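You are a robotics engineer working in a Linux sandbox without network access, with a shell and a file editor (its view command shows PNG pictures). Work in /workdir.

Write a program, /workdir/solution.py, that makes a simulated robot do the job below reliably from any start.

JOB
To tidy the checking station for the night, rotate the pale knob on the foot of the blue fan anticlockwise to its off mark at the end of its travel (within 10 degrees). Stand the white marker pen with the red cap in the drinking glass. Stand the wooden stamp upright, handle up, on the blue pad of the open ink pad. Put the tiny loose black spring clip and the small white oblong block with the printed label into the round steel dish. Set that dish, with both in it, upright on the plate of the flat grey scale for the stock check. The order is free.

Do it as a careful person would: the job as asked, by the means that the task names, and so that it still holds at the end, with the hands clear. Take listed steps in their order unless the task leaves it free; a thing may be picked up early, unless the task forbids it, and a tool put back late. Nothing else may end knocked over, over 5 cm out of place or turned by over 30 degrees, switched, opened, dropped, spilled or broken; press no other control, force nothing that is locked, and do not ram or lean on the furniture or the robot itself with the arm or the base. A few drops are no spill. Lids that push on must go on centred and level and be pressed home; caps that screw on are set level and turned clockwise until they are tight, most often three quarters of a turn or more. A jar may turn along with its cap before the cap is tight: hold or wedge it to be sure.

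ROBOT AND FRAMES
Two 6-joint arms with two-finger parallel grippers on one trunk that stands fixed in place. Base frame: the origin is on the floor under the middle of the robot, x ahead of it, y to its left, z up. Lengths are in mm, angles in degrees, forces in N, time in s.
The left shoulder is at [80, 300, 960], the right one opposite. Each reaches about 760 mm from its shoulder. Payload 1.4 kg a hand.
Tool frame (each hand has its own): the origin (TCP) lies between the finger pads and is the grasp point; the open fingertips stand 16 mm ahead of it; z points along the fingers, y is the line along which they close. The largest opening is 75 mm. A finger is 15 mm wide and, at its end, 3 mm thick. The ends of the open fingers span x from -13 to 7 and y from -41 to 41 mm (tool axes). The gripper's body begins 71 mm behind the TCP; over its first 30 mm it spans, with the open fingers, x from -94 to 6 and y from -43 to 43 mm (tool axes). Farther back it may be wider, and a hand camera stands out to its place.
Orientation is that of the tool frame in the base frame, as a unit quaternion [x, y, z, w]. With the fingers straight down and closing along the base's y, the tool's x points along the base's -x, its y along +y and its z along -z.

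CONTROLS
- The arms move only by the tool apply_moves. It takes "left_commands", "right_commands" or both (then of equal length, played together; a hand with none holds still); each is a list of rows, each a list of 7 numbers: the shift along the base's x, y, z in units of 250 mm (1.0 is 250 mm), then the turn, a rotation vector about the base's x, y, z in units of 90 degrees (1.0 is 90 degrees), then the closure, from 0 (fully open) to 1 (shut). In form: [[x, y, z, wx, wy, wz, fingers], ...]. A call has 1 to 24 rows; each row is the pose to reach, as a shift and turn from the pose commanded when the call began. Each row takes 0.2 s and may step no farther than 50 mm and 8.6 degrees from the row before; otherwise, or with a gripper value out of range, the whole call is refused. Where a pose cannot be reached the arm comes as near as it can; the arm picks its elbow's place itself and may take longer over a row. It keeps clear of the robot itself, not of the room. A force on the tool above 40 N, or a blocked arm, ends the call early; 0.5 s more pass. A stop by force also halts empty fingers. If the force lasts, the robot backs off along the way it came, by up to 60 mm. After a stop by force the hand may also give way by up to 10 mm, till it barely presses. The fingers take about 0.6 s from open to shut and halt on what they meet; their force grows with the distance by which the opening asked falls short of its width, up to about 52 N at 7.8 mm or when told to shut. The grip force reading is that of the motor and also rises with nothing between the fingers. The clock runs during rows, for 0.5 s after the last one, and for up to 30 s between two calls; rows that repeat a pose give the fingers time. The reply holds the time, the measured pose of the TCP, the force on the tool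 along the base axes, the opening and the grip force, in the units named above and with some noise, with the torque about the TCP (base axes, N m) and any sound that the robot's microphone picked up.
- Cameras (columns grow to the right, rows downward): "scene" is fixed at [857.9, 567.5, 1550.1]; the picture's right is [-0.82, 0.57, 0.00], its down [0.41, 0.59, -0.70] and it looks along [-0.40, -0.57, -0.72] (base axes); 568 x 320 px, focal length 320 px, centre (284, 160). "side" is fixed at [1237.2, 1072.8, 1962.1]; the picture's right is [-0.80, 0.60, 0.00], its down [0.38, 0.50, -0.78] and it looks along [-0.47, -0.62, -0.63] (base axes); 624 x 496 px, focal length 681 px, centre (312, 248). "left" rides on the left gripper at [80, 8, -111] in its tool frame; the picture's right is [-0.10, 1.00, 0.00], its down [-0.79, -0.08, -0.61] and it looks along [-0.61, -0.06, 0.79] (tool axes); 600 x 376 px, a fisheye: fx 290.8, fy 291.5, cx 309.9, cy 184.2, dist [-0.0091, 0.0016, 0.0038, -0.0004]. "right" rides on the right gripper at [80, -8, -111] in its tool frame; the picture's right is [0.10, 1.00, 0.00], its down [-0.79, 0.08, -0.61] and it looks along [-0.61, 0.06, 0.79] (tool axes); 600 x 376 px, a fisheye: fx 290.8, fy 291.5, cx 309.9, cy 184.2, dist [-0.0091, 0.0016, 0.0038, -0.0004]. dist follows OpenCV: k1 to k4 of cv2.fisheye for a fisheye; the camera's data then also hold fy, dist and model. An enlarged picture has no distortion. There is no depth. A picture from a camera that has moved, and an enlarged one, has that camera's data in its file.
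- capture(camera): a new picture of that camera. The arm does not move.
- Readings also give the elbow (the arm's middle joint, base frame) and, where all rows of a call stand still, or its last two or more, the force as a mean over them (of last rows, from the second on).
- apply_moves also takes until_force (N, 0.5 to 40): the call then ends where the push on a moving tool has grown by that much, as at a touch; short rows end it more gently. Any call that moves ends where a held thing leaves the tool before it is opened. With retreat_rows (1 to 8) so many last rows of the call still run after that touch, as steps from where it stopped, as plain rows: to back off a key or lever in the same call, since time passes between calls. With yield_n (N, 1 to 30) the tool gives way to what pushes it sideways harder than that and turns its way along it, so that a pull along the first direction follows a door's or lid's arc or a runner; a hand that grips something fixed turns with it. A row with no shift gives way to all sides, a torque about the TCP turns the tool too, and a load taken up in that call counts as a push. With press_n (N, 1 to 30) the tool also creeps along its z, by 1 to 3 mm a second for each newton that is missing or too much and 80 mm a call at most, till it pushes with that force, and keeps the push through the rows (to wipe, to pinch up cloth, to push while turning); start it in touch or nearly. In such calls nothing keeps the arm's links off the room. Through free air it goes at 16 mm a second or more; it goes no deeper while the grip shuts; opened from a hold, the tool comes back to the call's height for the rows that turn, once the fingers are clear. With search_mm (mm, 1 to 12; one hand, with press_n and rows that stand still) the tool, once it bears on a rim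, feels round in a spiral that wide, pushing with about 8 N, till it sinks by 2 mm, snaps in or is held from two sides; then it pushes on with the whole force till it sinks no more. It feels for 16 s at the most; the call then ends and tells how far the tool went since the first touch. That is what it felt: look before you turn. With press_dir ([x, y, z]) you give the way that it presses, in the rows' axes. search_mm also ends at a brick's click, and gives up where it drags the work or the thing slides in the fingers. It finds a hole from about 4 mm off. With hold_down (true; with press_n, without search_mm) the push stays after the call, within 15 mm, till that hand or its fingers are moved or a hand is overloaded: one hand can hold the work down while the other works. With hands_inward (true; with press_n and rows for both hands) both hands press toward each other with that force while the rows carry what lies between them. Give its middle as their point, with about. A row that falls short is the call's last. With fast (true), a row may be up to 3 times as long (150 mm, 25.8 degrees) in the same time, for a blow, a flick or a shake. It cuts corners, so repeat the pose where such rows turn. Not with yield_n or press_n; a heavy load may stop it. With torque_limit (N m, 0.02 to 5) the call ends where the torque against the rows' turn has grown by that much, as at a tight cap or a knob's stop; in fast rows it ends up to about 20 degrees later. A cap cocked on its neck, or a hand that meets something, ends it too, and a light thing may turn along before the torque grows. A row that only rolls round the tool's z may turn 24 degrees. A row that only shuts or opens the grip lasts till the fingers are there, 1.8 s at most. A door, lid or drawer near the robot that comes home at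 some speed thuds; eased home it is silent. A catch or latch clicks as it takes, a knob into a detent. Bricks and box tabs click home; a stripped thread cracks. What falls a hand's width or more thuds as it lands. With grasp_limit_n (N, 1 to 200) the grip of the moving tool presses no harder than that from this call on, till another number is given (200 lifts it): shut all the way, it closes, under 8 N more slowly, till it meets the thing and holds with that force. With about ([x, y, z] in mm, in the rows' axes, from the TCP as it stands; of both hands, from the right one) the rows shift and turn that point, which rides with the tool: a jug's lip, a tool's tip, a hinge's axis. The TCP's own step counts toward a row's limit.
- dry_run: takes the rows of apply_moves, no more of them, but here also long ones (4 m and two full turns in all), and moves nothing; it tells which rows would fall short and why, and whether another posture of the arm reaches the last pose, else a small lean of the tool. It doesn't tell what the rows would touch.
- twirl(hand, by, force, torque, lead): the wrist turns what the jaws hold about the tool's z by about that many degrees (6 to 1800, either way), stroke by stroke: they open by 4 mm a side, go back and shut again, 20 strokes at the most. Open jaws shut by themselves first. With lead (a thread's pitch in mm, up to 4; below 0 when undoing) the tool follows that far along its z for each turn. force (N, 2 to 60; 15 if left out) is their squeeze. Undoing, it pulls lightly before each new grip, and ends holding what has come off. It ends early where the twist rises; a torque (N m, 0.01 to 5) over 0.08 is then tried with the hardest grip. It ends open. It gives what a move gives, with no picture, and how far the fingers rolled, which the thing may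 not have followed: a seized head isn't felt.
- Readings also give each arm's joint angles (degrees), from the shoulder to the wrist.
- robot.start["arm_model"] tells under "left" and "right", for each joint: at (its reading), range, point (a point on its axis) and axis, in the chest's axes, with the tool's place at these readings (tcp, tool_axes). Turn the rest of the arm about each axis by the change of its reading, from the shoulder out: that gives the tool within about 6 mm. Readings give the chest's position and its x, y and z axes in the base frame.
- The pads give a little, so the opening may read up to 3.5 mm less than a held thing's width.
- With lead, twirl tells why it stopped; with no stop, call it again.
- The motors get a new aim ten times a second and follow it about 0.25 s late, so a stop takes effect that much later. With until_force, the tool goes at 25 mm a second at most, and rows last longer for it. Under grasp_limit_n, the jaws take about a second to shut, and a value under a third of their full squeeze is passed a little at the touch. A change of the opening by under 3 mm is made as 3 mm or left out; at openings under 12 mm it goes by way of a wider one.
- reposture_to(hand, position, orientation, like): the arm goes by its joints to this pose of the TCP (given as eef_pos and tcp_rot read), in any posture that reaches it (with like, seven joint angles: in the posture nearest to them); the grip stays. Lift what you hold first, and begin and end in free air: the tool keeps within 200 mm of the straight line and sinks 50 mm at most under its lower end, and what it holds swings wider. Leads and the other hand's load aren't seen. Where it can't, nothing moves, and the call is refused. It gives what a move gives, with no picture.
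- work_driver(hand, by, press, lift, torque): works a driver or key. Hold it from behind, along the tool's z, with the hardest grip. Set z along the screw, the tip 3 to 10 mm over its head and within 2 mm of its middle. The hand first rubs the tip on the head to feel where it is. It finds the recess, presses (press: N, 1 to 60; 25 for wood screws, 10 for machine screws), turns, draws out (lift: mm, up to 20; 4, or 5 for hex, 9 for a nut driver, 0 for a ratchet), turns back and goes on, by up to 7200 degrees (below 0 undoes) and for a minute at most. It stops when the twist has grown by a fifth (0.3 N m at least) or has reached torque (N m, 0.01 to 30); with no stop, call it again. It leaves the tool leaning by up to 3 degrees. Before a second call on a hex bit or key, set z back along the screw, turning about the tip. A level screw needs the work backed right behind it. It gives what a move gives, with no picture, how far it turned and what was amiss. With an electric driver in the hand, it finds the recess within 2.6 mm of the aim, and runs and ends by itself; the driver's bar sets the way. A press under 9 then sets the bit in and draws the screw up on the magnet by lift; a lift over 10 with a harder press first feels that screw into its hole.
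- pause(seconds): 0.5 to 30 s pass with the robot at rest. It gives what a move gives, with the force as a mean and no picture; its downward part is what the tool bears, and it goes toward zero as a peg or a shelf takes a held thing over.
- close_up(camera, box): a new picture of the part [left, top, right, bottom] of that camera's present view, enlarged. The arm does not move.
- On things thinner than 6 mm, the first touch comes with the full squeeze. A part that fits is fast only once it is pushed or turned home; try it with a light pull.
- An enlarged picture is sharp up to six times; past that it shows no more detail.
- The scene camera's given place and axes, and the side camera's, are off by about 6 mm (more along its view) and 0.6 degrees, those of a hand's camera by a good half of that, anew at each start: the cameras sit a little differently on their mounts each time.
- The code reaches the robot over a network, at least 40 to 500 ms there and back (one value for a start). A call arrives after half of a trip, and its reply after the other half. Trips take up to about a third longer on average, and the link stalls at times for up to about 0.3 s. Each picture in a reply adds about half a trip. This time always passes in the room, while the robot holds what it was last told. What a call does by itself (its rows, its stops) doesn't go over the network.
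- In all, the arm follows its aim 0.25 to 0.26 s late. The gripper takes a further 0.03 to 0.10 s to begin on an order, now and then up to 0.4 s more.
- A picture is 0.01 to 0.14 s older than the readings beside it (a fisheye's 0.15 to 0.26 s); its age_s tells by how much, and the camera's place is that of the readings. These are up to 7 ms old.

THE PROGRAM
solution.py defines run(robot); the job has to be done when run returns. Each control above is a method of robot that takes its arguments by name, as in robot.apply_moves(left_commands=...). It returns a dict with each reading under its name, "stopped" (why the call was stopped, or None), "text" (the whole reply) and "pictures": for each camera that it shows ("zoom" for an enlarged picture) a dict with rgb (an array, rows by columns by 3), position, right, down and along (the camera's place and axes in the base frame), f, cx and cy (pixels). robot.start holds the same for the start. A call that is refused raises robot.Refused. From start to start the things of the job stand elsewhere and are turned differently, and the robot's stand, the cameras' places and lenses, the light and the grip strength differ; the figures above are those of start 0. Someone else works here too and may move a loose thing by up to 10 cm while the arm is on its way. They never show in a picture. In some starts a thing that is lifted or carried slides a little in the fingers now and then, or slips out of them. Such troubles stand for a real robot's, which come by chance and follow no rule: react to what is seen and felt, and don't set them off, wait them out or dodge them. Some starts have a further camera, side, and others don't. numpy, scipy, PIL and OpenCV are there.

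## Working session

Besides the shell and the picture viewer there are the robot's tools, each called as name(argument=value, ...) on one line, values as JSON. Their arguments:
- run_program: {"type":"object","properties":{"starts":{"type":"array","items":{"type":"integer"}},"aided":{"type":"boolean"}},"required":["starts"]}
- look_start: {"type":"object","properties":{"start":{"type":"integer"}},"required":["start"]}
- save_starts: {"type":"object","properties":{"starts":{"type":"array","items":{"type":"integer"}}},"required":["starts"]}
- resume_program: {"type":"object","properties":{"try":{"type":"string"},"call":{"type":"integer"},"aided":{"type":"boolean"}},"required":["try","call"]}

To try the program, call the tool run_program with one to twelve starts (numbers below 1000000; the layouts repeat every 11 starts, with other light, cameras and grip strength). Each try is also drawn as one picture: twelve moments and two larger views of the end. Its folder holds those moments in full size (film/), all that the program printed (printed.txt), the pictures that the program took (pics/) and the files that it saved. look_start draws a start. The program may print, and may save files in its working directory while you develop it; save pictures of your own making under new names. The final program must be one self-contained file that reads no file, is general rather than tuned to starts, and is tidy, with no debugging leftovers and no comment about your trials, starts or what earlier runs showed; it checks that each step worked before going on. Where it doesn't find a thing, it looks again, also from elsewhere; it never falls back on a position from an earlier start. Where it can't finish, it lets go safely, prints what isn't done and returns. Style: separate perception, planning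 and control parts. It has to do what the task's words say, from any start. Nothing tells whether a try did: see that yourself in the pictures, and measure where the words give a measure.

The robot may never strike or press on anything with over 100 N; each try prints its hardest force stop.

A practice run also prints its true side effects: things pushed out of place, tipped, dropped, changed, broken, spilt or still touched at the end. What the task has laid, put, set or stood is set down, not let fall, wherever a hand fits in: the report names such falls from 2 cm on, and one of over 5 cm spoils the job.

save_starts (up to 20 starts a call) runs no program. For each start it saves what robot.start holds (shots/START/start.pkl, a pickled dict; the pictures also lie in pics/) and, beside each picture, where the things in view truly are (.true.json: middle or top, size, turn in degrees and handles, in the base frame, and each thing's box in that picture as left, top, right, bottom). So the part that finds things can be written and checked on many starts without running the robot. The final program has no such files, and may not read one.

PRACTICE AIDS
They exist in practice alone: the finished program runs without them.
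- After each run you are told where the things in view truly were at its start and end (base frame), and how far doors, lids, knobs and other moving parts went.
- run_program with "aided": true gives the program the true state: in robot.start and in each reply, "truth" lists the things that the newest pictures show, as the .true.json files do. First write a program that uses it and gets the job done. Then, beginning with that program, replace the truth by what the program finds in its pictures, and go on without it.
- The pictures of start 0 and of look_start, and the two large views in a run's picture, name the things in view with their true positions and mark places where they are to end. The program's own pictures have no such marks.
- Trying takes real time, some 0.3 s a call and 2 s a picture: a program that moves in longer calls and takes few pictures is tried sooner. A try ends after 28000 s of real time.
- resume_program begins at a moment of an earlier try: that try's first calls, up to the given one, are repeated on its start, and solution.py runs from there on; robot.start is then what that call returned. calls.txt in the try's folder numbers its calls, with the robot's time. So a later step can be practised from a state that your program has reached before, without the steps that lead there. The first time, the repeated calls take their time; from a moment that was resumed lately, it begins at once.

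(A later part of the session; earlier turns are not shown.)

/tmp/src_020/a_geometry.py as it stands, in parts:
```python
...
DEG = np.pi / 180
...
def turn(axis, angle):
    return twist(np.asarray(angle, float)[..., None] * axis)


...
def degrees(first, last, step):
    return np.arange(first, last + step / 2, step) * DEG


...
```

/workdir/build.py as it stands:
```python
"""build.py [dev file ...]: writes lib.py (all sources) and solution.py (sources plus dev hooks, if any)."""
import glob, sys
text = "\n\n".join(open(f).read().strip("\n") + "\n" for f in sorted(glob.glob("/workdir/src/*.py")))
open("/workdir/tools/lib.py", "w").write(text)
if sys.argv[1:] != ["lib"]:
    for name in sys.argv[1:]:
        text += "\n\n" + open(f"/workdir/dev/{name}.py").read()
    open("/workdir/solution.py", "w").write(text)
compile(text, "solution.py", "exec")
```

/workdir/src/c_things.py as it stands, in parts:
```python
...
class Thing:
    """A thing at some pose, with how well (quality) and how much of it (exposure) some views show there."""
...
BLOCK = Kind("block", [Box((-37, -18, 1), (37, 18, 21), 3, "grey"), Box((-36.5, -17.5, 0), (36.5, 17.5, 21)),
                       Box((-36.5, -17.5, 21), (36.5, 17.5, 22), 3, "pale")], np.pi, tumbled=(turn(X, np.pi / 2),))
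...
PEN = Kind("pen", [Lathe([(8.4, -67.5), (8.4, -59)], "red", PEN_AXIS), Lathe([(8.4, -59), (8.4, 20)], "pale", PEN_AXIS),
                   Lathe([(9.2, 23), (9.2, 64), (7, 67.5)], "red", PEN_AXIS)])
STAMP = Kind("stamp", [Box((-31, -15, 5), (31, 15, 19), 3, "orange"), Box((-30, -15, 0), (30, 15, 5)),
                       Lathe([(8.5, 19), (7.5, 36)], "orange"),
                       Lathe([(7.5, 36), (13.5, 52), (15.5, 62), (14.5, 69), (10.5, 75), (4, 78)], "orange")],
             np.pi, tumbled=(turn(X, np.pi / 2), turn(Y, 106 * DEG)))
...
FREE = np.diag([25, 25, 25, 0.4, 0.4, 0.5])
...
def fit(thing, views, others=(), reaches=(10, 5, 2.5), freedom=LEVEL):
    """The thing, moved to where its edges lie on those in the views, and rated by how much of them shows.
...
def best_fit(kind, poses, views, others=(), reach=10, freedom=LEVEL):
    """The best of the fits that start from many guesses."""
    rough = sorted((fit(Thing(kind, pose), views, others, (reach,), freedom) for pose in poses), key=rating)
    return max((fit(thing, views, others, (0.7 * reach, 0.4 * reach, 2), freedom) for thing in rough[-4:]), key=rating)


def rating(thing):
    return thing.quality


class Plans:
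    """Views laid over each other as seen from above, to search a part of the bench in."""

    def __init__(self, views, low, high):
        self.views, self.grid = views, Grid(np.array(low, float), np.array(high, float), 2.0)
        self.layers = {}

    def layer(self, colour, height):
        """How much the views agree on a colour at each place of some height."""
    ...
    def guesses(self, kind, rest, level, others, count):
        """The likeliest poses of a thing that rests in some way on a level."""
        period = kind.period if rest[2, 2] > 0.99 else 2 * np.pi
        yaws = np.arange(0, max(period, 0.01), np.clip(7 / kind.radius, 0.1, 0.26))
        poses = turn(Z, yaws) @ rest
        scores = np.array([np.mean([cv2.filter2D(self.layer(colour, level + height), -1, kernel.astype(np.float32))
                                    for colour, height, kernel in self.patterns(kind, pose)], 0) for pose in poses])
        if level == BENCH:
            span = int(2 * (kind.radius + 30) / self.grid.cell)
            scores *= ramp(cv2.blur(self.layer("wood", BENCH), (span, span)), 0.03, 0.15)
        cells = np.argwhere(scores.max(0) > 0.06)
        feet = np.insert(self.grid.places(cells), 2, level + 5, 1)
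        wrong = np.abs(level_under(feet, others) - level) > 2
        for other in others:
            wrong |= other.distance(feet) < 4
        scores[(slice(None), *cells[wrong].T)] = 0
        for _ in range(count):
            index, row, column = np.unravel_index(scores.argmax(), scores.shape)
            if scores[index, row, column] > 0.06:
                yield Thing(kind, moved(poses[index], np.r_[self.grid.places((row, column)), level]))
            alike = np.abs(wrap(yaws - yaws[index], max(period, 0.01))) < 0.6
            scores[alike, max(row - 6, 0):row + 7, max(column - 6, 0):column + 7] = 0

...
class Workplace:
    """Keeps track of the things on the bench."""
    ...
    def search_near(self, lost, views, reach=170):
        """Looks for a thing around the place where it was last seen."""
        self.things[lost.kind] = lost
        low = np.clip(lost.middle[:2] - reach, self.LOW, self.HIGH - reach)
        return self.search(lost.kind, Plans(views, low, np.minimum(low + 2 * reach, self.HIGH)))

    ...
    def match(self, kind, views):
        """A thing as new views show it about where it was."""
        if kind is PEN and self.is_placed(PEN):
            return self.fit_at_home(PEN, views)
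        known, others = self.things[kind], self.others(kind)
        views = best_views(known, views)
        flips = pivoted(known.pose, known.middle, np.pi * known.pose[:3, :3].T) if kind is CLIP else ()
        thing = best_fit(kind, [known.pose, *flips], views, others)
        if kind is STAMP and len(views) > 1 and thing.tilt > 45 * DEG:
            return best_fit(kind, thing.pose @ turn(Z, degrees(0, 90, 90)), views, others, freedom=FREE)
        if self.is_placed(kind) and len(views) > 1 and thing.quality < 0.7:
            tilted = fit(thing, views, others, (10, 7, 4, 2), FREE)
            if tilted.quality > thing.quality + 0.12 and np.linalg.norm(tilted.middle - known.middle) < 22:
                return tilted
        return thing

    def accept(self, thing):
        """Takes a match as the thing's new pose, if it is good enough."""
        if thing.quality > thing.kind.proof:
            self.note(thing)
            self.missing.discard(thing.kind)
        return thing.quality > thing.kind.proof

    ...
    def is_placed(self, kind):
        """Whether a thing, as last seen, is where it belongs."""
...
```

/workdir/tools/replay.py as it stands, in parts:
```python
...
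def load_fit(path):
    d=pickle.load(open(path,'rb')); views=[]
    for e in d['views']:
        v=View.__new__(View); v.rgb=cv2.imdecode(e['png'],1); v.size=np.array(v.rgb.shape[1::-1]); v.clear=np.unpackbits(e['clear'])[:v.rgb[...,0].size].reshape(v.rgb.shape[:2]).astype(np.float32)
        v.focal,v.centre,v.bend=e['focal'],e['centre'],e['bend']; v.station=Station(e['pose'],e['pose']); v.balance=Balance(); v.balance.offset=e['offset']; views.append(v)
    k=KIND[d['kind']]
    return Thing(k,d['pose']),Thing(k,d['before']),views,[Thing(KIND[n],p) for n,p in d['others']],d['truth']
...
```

```bash
cd /workdir; export OMP_NUM_THREADS=1; python - <<'E'
p='src/c_things.py'; s=open(p).read()
old=s[s.index("        thing = best_fit(kind, [known.pose, *flips], views, others)\n"):s.index("    def accept(self, thing):")]
new='''        thing = best_fit(kind, [known.pose, *flips], views, others)
        if self.is_placed(kind):
            return refit_aslant(thing, others, kind.proof)
        return refit_aslant(thing, others, 0.65) if kind in (PEN, BLOCK, STAMP) else thing

'''
s=s.replace(old,new)
old='''def rating(thing):
    return thing.quality
'''
new=old+'''

def refit_aslant(thing, others, least):
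    """A poor match, tried again as if the thing lay aslant or on something; that counts if it is clearly better."""
    if len(thing.views) < 2 or thing.quality > 0.7:
        return thing
    fallen = thing.kind is STAMP and thing.tilt > 45 * DEG
    poses = thing.pose @ turn(Z, degrees(0, 90 * fallen, 90))
    aslant = max((fit(Thing(thing.kind, pose), thing.views, others, (10, 7, 4, 2), FREE) for pose in poses), key=rating)
    better = aslant.quality > max(thing.quality + (0.04 if fallen else 0.12), least)
    return aslant if better and np.linalg.norm(aslant.middle - thing.middle) < 18 else thing
'''
assert old in s; s=s.replace(old,new)
old="level + 5, 1)"
assert old in s; s=s.replace(old,"level + 5.5, 1)")
open(p,'w').write(s)
E
python build.py lib; grep -n "def degrees" -A4 src/a_geometry.py; cat > /tmp/t1.py <<'E'
import sys; sys.path.insert(0,'/workdir/tools')
from replay import *
import glob
for f in ['runs/021_start155/fit_076_match_stamp.pkl','runs/021_start155/fit_102_match_stamp.pkl']+sorted(glob.glob('runs/022_start175/fit_0[678]*_stamp.pkl'))+['runs/022_start155/fit_068_match_stamp.pkl']:
    t,b,views,others,truth=load_fit(f); t=fit(t,views,others,(2,))
    r=refit_aslant(t,others,0.65); print(f,len(views),f"{t.quality:.2f} -> {r.quality:.2f}",r.middle,np.degrees(r.tilt).round())
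t,b,views,others,truth=load_fit('runs/022_start155/fit_068_match_stamp.pkl')
W=Workplace(); W.things.update({o.kind:o for o in others}); print(W.search_near(b,views),W.things[STAMP].middle,W.things[STAMP].quality,W.is_placed(STAMP))
E
python /tmp/t1.py; grep -n "match\|search" dev/trace.py | head -20
```

```text
120:def degrees(first, last, step):
121-    return np.arange(first, last + step / 2, step) * DEG
122-
123-
124-def box_corners(low, high):
runs/021_start155/fit_076_match_stamp.pkl 4 0.68 -> 0.75 [413.04 113.14 781.49] 107.0
runs/021_start155/fit_102_match_stamp.pkl 4 0.62 -> 0.74 [413.57 112.24 781.33] 107.0
runs/022_start175/fit_065_match_stamp.pkl 2 0.34 -> 0.34 [527.44 235.16 801.5 ] 0.0
runs/022_start175/fit_068_match_stamp.pkl 4 0.27 -> 0.27 [531.86 234.17 801.5 ] 0.0
runs/022_start175/fit_069_search_stamp.pkl 5 0.51 -> 0.51 [518.42 240.57 801.5 ] 0.0
runs/022_start175/fit_072_match_stamp.pkl 2 0.49 -> 0.49 [519.04 243.53 801.5 ] 0.0
runs/022_start175/fit_075_match_stamp.pkl 4 0.46 -> 0.74 [516.24 235.38 806.71] 16.0
runs/022_start175/fit_076_search_stamp.pkl 10 0.50 -> 0.71 [516.52 235.87 806.83] 15.0
runs/022_start175/fit_079_match_stamp.pkl 2 0.54 -> 0.90 [517.75 233.45 804.2 ] 18.0
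runs/022_start175/fit_082_match_stamp.pkl 4 0.45 -> 0.77 [516.33 234.85 807.  ] 18.0
runs/022_start175/fit_083_search_stamp.pkl 15 0.24 -> 0.24 [525.26 232.75 801.5 ] 0.0
runs/022_start155/fit_068_match_stamp.pkl 4 0.08 -> 0.08 [492.23 132.77 801.5 ] 0.0
True [470.84 118.16 815.5 ] 0.6960047736630407 True
75:wrap_method(Workplace, "match", lambda r, w, k, v: snap("match", r, w.things[k], v))
76:wrap_method(Workplace, "search_near", lambda r, w, k, v: f"{r} " + snap("search", w.things[k.kind], None, v))
98:def add(c, views, searches):
99:    before = views[0].station.pose.copy(); _add(c, views, searches); s = views[0].station
```

```bash
cd /workdir; cat runs/020_start*/log.txt runs/019_start*/log.txt | grep -E "\] match (marker|pen|block|stamp)" | grep " v2 " | awk '{for(i=1;i<=NF;i++) if($i ~ /^q0/) print $4, $i}' | sort | uniq -c | awk '{printf "%s:%s x%s  ", $2,$3,$1}'; echo; cat runs/020_start*/log.txt runs/019_start*/log.txt | grep -E "\] match (marker|pen|block|stamp)" | grep " v2 " | grep -E " q0\.[0-6]" | cut -c1-170
```

```text
block:q0.56 x1  block:q0.59 x2  block:q0.61 x1  block:q0.65 x1  block:q0.68 x1  block:q0.79 x1  block:q0.80 x2  block:q0.81 x1  block:q0.82 x2  block:q0.83 x1  block:q0.84 x2  block:q0.85 x1  block:q0.86 x1  block:q0.87 x1  pen:q0.19 x1  pen:q0.63 x1  pen:q0.64 x3  pen:q0.65 x3  pen:q0.66 x6  pen:q0.67 x3  pen:q0.68 x2  pen:q0.69 x2  pen:q0.70 x2  pen:q0.71 x4  pen:q0.72 x3  pen:q0.73 x3  pen:q0.74 x2  pen:q0.76 x1  pen:q0.81 x1  stamp:q0.59 x2  stamp:q0.60 x1  stamp:q0.63 x6  stamp:q0.64 x3  stamp:q0.65 x4  stamp:q0.66 x1  stamp:q0.67 x2  stamp:q0.68 x1  stamp:q0.69 x2  stamp:q0.70 x4  stamp:q0.71 x3  stamp:q0.72 x2  stamp:q0.73 x4  stamp:q0.74 x1  stamp:q0.75 x1  stamp:q0.76 x2  stamp:q0.77 x1  stamp:q0.79 x3  stamp:q0.80 x2  stamp:q0.81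 x1  stamp:q0.83 x1  
[264 444s] match stamp [455.7 142.6 815.5] yaw 87 tilt 0 q0.69 e2.2 v2 moved [-4.3 -0.2  0. ] 4.9d true [460. 131. 813.] 
[328 653s] match pen [334.8 173.9 769. ] yaw -107 tilt 0 q0.19 e1.9 v2 moved [ 8.1 -2.5  0. ] 0.3d true [350. 220. 769.] 
[374 746s] match pen [652.2 274.2 840.1] yaw -138 tilt 90 q0.67 e2.0 v2 moved [6.7 0.2 2.6] 59.2d true [655. 280. 840.] 
[405 817s] match stamp [484.5 157.6 813.3] yaw 65 tilt 4 q0.64 e2.2 v2 moved [-0.7  0.2  0. ] 8.3d true [488. 163. 813.] 
[412 833s] match pen [652.6 274.  839.2] yaw -118 tilt 90 q0.66 e2.0 v2 moved [ 0.4 -0.1 -0.9] 57.3d true [655. 280. 840.] 
[311 642s] match stamp [469.9 108.1 815.5] yaw 93 tilt 0 q0.60 e2.2 v2 moved [-2.7 -0.3  0. ] 2.0d true [479. 111. 813.] 
[394 827s] match stamp [469.7 107.4 815.5] yaw 81 tilt 0 q0.68 e2.1 v2 moved [-0.1 -0.7  0. ] 11.4d true [479. 111. 813.] 
[317 604s] match pen [699.7 210.8 840.4] yaw -168 tilt 91 q0.63 e2.0 v2 moved [ 4.1 -1.1  2.9] 1.8d true [707. 209. 840.] 
[358 694s] match pen [699.2 210.2 839.8] yaw -173 tilt 90 q0.66 e2.0 v2 moved [-0.5 -0.5 -0.6] 57.7d true [707. 209. 840.] 
[269 455s] match stamp [417.3 129.4 815.5] yaw 113 tilt 0 q0.63 e2.1 v2 moved [-3.5  0.3  0. ] 6.1d true [422. 136. 813.] 
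[353 596s] match stamp [417.4 129.6 815.5] yaw 113 tilt 0 q0.69 e2.1 v2 moved [0.  0.2 0. ] 0.1d true [422. 136. 813.] 
[218 432s] match block [532.5 -42.6 812.4] yaw -53 tilt 16 q0.61 e2.4 v2 moved [-1.3  1.2  0. ] 7.1d true [526. -41. 803.] 
[311 555s] match stamp [438.9 132.4 815.5] yaw 106 tilt 0 q0.65 e2.2 v2 moved [-1.7  0.2  0. ] 0.7d true [438. 116. 813.] 
[424 752s] match pen [614.4  98.3 830. ] yaw -94 tilt 59 q0.68 e1.9 v2 moved [-1.4 -9.5 -8.1] 50.6d true [618. 111. 831.] 
[449 806s] match stamp [423.4  44.7 815.5] yaw 94 tilt 0 q0.64 e2.1 v2 moved [-0.8 -0.5  0. ] 4.3d true [430.  54. 813.] 
[461 825s] match pen [614.6  98.3 829.6] yaw -93 tilt 59 q0.68 e1.9 v2 moved [ 0.2 -0.  -0.3] 0.1d true [618. 111. 831.] 
[388 672s] match pen [662.  307.9 839.7] yaw -135 tilt 90 q0.65 e2.0 v2 moved [ 8.4 -1.5  2.2] 2.0d true [666. 304. 840.] 
[416 732s] match stamp [478.  246.9 815.5] yaw -37 tilt 0 q0.63 e2.3 v2 moved [-1.6  2.5  0. ] 6.4d true [481. 245. 813.] 
[423 747s] match pen [662.  308.2 840. ] yaw -128 tilt 90 q0.64 e2.0 v2 moved [0.  0.3 0.3] 61.3d true [666. 304. 840.] 
[265 560s] match stamp [506.5 260.  815.5] yaw 180 tilt 0 q0.67 e2.1 v2 moved [ 0.5 -0.8  0. ] 5.9d true [514. 265. 813.] 
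[314 662s] match pen [649.2 164.2 840. ] yaw -115 tilt 90 q0.67 e2.0 v2 moved [ 7.1 -2.   2.5] 62.0d true [656. 170. 840.] 
[347 743s] match pen [649.2 164.9 839.3] yaw -114 tilt 90 q0.66 e2.0 v2 moved [-0.   0.6 -0.7] 91.4d true [656. 170. 840.] 
[281 517s] match stamp [454.4 147.  815.5] yaw 88 tilt 0 q0.67 e2.2 v2 moved [-4.8  1.8  0. ] 3.9d true [459. 133. 813.] 
[340 747s] match stamp [442.1 130.8 813.9] yaw 109 tilt 4 q0.63 e2.1 v2 moved [-0.2 -0.4 -0. ] 0.8d true [442. 116. 813.] 
[334 734s] match block [446.3 -22.8 803. ] yaw -39 tilt 0 q0.68 e2.3 v2 moved [ 1.5 -1.3  0. ] 0.5d true [454. -19. 803.] 
[439 963s] match pen [652.7 274.9 839.8] yaw 78 tilt 90 q0.65 e2.0 v2 moved [7.2 1.2 2.3] 1.2d true [655. 281. 840.] 
[475 1058s] match stamp [486.4 155.3 813.9] yaw 85 tilt 5 q0.59 e2.1 v2 moved [-0.7  0.5  0. ] 6.2d true [490. 160. 813.] 
[482 1076s] match pen [652.9 274.8 839.6] yaw 80 tilt 90 q0.66 e2.0 v2 moved [ 0.3 -0.1 -0.2] 31.2d true [655. 281. 840.] 
[271 513s] match stamp [478.8 174.7 815.5] yaw 91 tilt 0 q0.63 e2.1 v2 moved [1.7 0.6 0. ] 2.7d true [465. 181. 813.] 
[453 957s] match stamp [478.9 174.1 815.5] yaw 92 tilt 0 q0.63 e2.1 v2 moved [ 0.  -0.5  0. ] 0.5d true [465. 181. 813.] 
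[229 425s] match block [490.4 -74.7 812.4] yaw -33 tilt 16 q0.65 e2.4 v2 moved [-1.2  4.   0. ] 6.9d true [506. -72. 803.] 
[275 514s] match stamp [472.2 114.  815.5] yaw 96 tilt 0 q0.59 e2.2 v2 moved [0.4 4.  0. ] 5.0d true [482. 115. 813.] 
[352 660s] match stamp [472.5 112.9 815.5] yaw 98 tilt 0 q0.65 e2.1 v2 moved [ 0.3 -1.   0. ] 2.2d true [482. 115. 813.] 
[312 532s] match pen [702.2 211.2 840. ] yaw -135 tilt 90 q0.66 e2.0 v2 moved [ 5.9 -1.   2.5] 28.0d true [709. 208. 840.] 
[344 593s] match pen [701.8 211.  839.4] yaw -111 tilt 90 q0.67 e2.0 v2 moved [-0.4 -0.2 -0.6] 29.7d true [709. 208. 840.] 
[264 575s] match stamp [416.6 129.7 815.5] yaw 112 tilt 0 q0.63 e2.1 v2 moved [-4.3 -0.5  0. ] 5.9d true [421. 135. 813.] 
[334 734s] match stamp [416.3 129.1 815.5] yaw 115 tilt 0 q0.65 e2.2 v2 moved [-0.3 -0.6  0. ] 2.3d true [421. 135. 813.] 
[268 479s] match block [520.8 -47.2 812.4] yaw 2 tilt 16 q0.59 e2.4 v2 moved [-1.1  3.2  0. ] 1.7d true [516. -63. 803.] 
[259 470s] match stamp [424.5  46.5 815.5] yaw 85 tilt 0 q0.64 e2.2 v2 moved [-1.8  0.7  0. ] 4.9d true [429.  54. 813.] 
[317 565s] match pen [615.4  99.  830.4] yaw -93 tilt 55 q0.69 e1.9 v2 moved [-1.4 -7.8 -7.7] 32.4d true [617. 111. 832.] 
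[350 626s] match pen [615.7  98.8 830.1] yaw -93 tilt 58 q0.69 e1.9 v2 moved [ 0.3 -0.2 -0.3] 22.2d true [617. 111. 832.] 
[440 860s] match pen [664.1 307.2 839.9] yaw -138 tilt 91 q0.65 e2.0 v2 moved [ 9.9 -0.8  2.4] 28.0d true [667. 305. 840.] 
[470 936s] match stamp [479.9 246.4 815.5] yaw -36 tilt 0 q0.65 e2.2 v2 moved [-1.4  3.1  0. ] 7.3d true [483. 245. 813.] 
[477 952s] match pen [663.8 307.1 840.1] yaw -139 tilt 91 q0.66 e2.0 v2 moved [-0.2 -0.2  0.2] 2.6d true [667. 305. 840.] 
[265 468s] match block [418.3 -46.9 803. ] yaw -40 tilt 0 q0.56 e2.4 v2 moved [1.2 7.6 0. ] 0.3d true [431. -50. 817.] 
[309 556s] match stamp [502.4 261.4 815.5] yaw -180 tilt 0 q0.66 e2.1 v2 moved [-1.6 -0.2  0. ] 5.9d true [511. 266. 813.] 
[358 646s] match pen [645.3 165.6 839.5] yaw -107 tilt 90 q0.64 e2.0 v2 moved [ 5.  -1.2  2. ] 30.4d true [655. 170. 840.] 
[458 889s] match block [418.6 -43.7 803. ] yaw -41 tilt 0 q0.59 e2.3 v2 moved [1.  3.5 0. ] 0.5d true [431. -50. 817.] 
[470 917s] match pen [645.6 165.9 839.5] yaw -103 tilt 90 q0.64 e2.0 v2 moved [ 0.3  0.3 -0. ] 90.8d true [655. 170. 840.] 
```

```bash
cd /workdir; export OMP_NUM_THREADS=1; python - <<'E'
p='src/c_things.py'; s=open(p).read()
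old=s[s.index("        if self.is_placed(kind):\n            return refit_aslant"):s.index("    def accept(self, thing):")]
new='''        if len(views) > 1 and thing.quality < 0.7 and (self.is_placed(kind) or kind in (PEN, BLOCK, STAMP)):
            aslant = fit_aslant(thing, others)
            least = thing.quality + 0.12 if self.is_placed(kind) else max(thing.quality + 0.05, 0.65)
            if aslant.quality > least and np.linalg.norm(aslant.middle - known.middle) < 22:
                return aslant
        return thing

'''
s=s.replace(old,new)
old=s[s.index("def refit_aslant"):s.index("class Plans:")]
new='''def fit_aslant(thing, others):
    """A match, tried again as if the thing lay aslant or on something. A fallen stamp may lie on any of its sides."""
    fallen = thing.kind is STAMP and thing.tilt > 45 * DEG
    poses = thing.pose @ turn(Z, degrees(0, 90 * fallen, 90))
    return max((fit(Thing(thing.kind, pose), thing.views, others, (10, 7, 4, 2), FREE) for pose in poses), key=rating)


'''
s=s.replace(old,new)
open(p,'w').write(s)
E
awk 'length>120{print FILENAME": "FNR}' src/*.py; python build.py trace slip; diff /tmp/src_020/c_things.py src/c_things.py
```

```text
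321a322,328
> def fit_aslant(thing, others):
>     """A match, tried again as if the thing lay aslant or on something. A fallen stamp may lie on any of its sides."""
>     fallen = thing.kind is STAMP and thing.tilt > 45 * DEG
>     poses = thing.pose @ turn(Z, degrees(0, 90 * fallen, 90))
>     return max((fit(Thing(thing.kind, pose), thing.views, others, (10, 7, 4, 2), FREE) for pose in poses), key=rating)
> 
> 
391c398
<         feet = np.insert(self.grid.places(cells), 2, level + 5, 1)
---
>         feet = np.insert(self.grid.places(cells), 2, level + 5.5, 1)
523,526c530,534
<         if self.is_placed(kind) and len(views) > 1 and thing.quality < 0.7:
<             tilted = fit(thing, views, others, (10, 7, 4, 2), FREE)
<             if tilted.quality > thing.quality + 0.12 and np.linalg.norm(tilted.middle - known.middle) < 22:
<                 return tilted
---
>         if len(views) > 1 and thing.quality < 0.7 and (self.is_placed(kind) or kind in (PEN, BLOCK, STAMP)):
>             aslant = fit_aslant(thing, others)
>             least = thing.quality + 0.12 if self.is_placed(kind) else max(thing.quality + 0.05, 0.65)
>             if aslant.quality > least and np.linalg.norm(aslant.middle - known.middle) < 22:
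>                 return aslant
```

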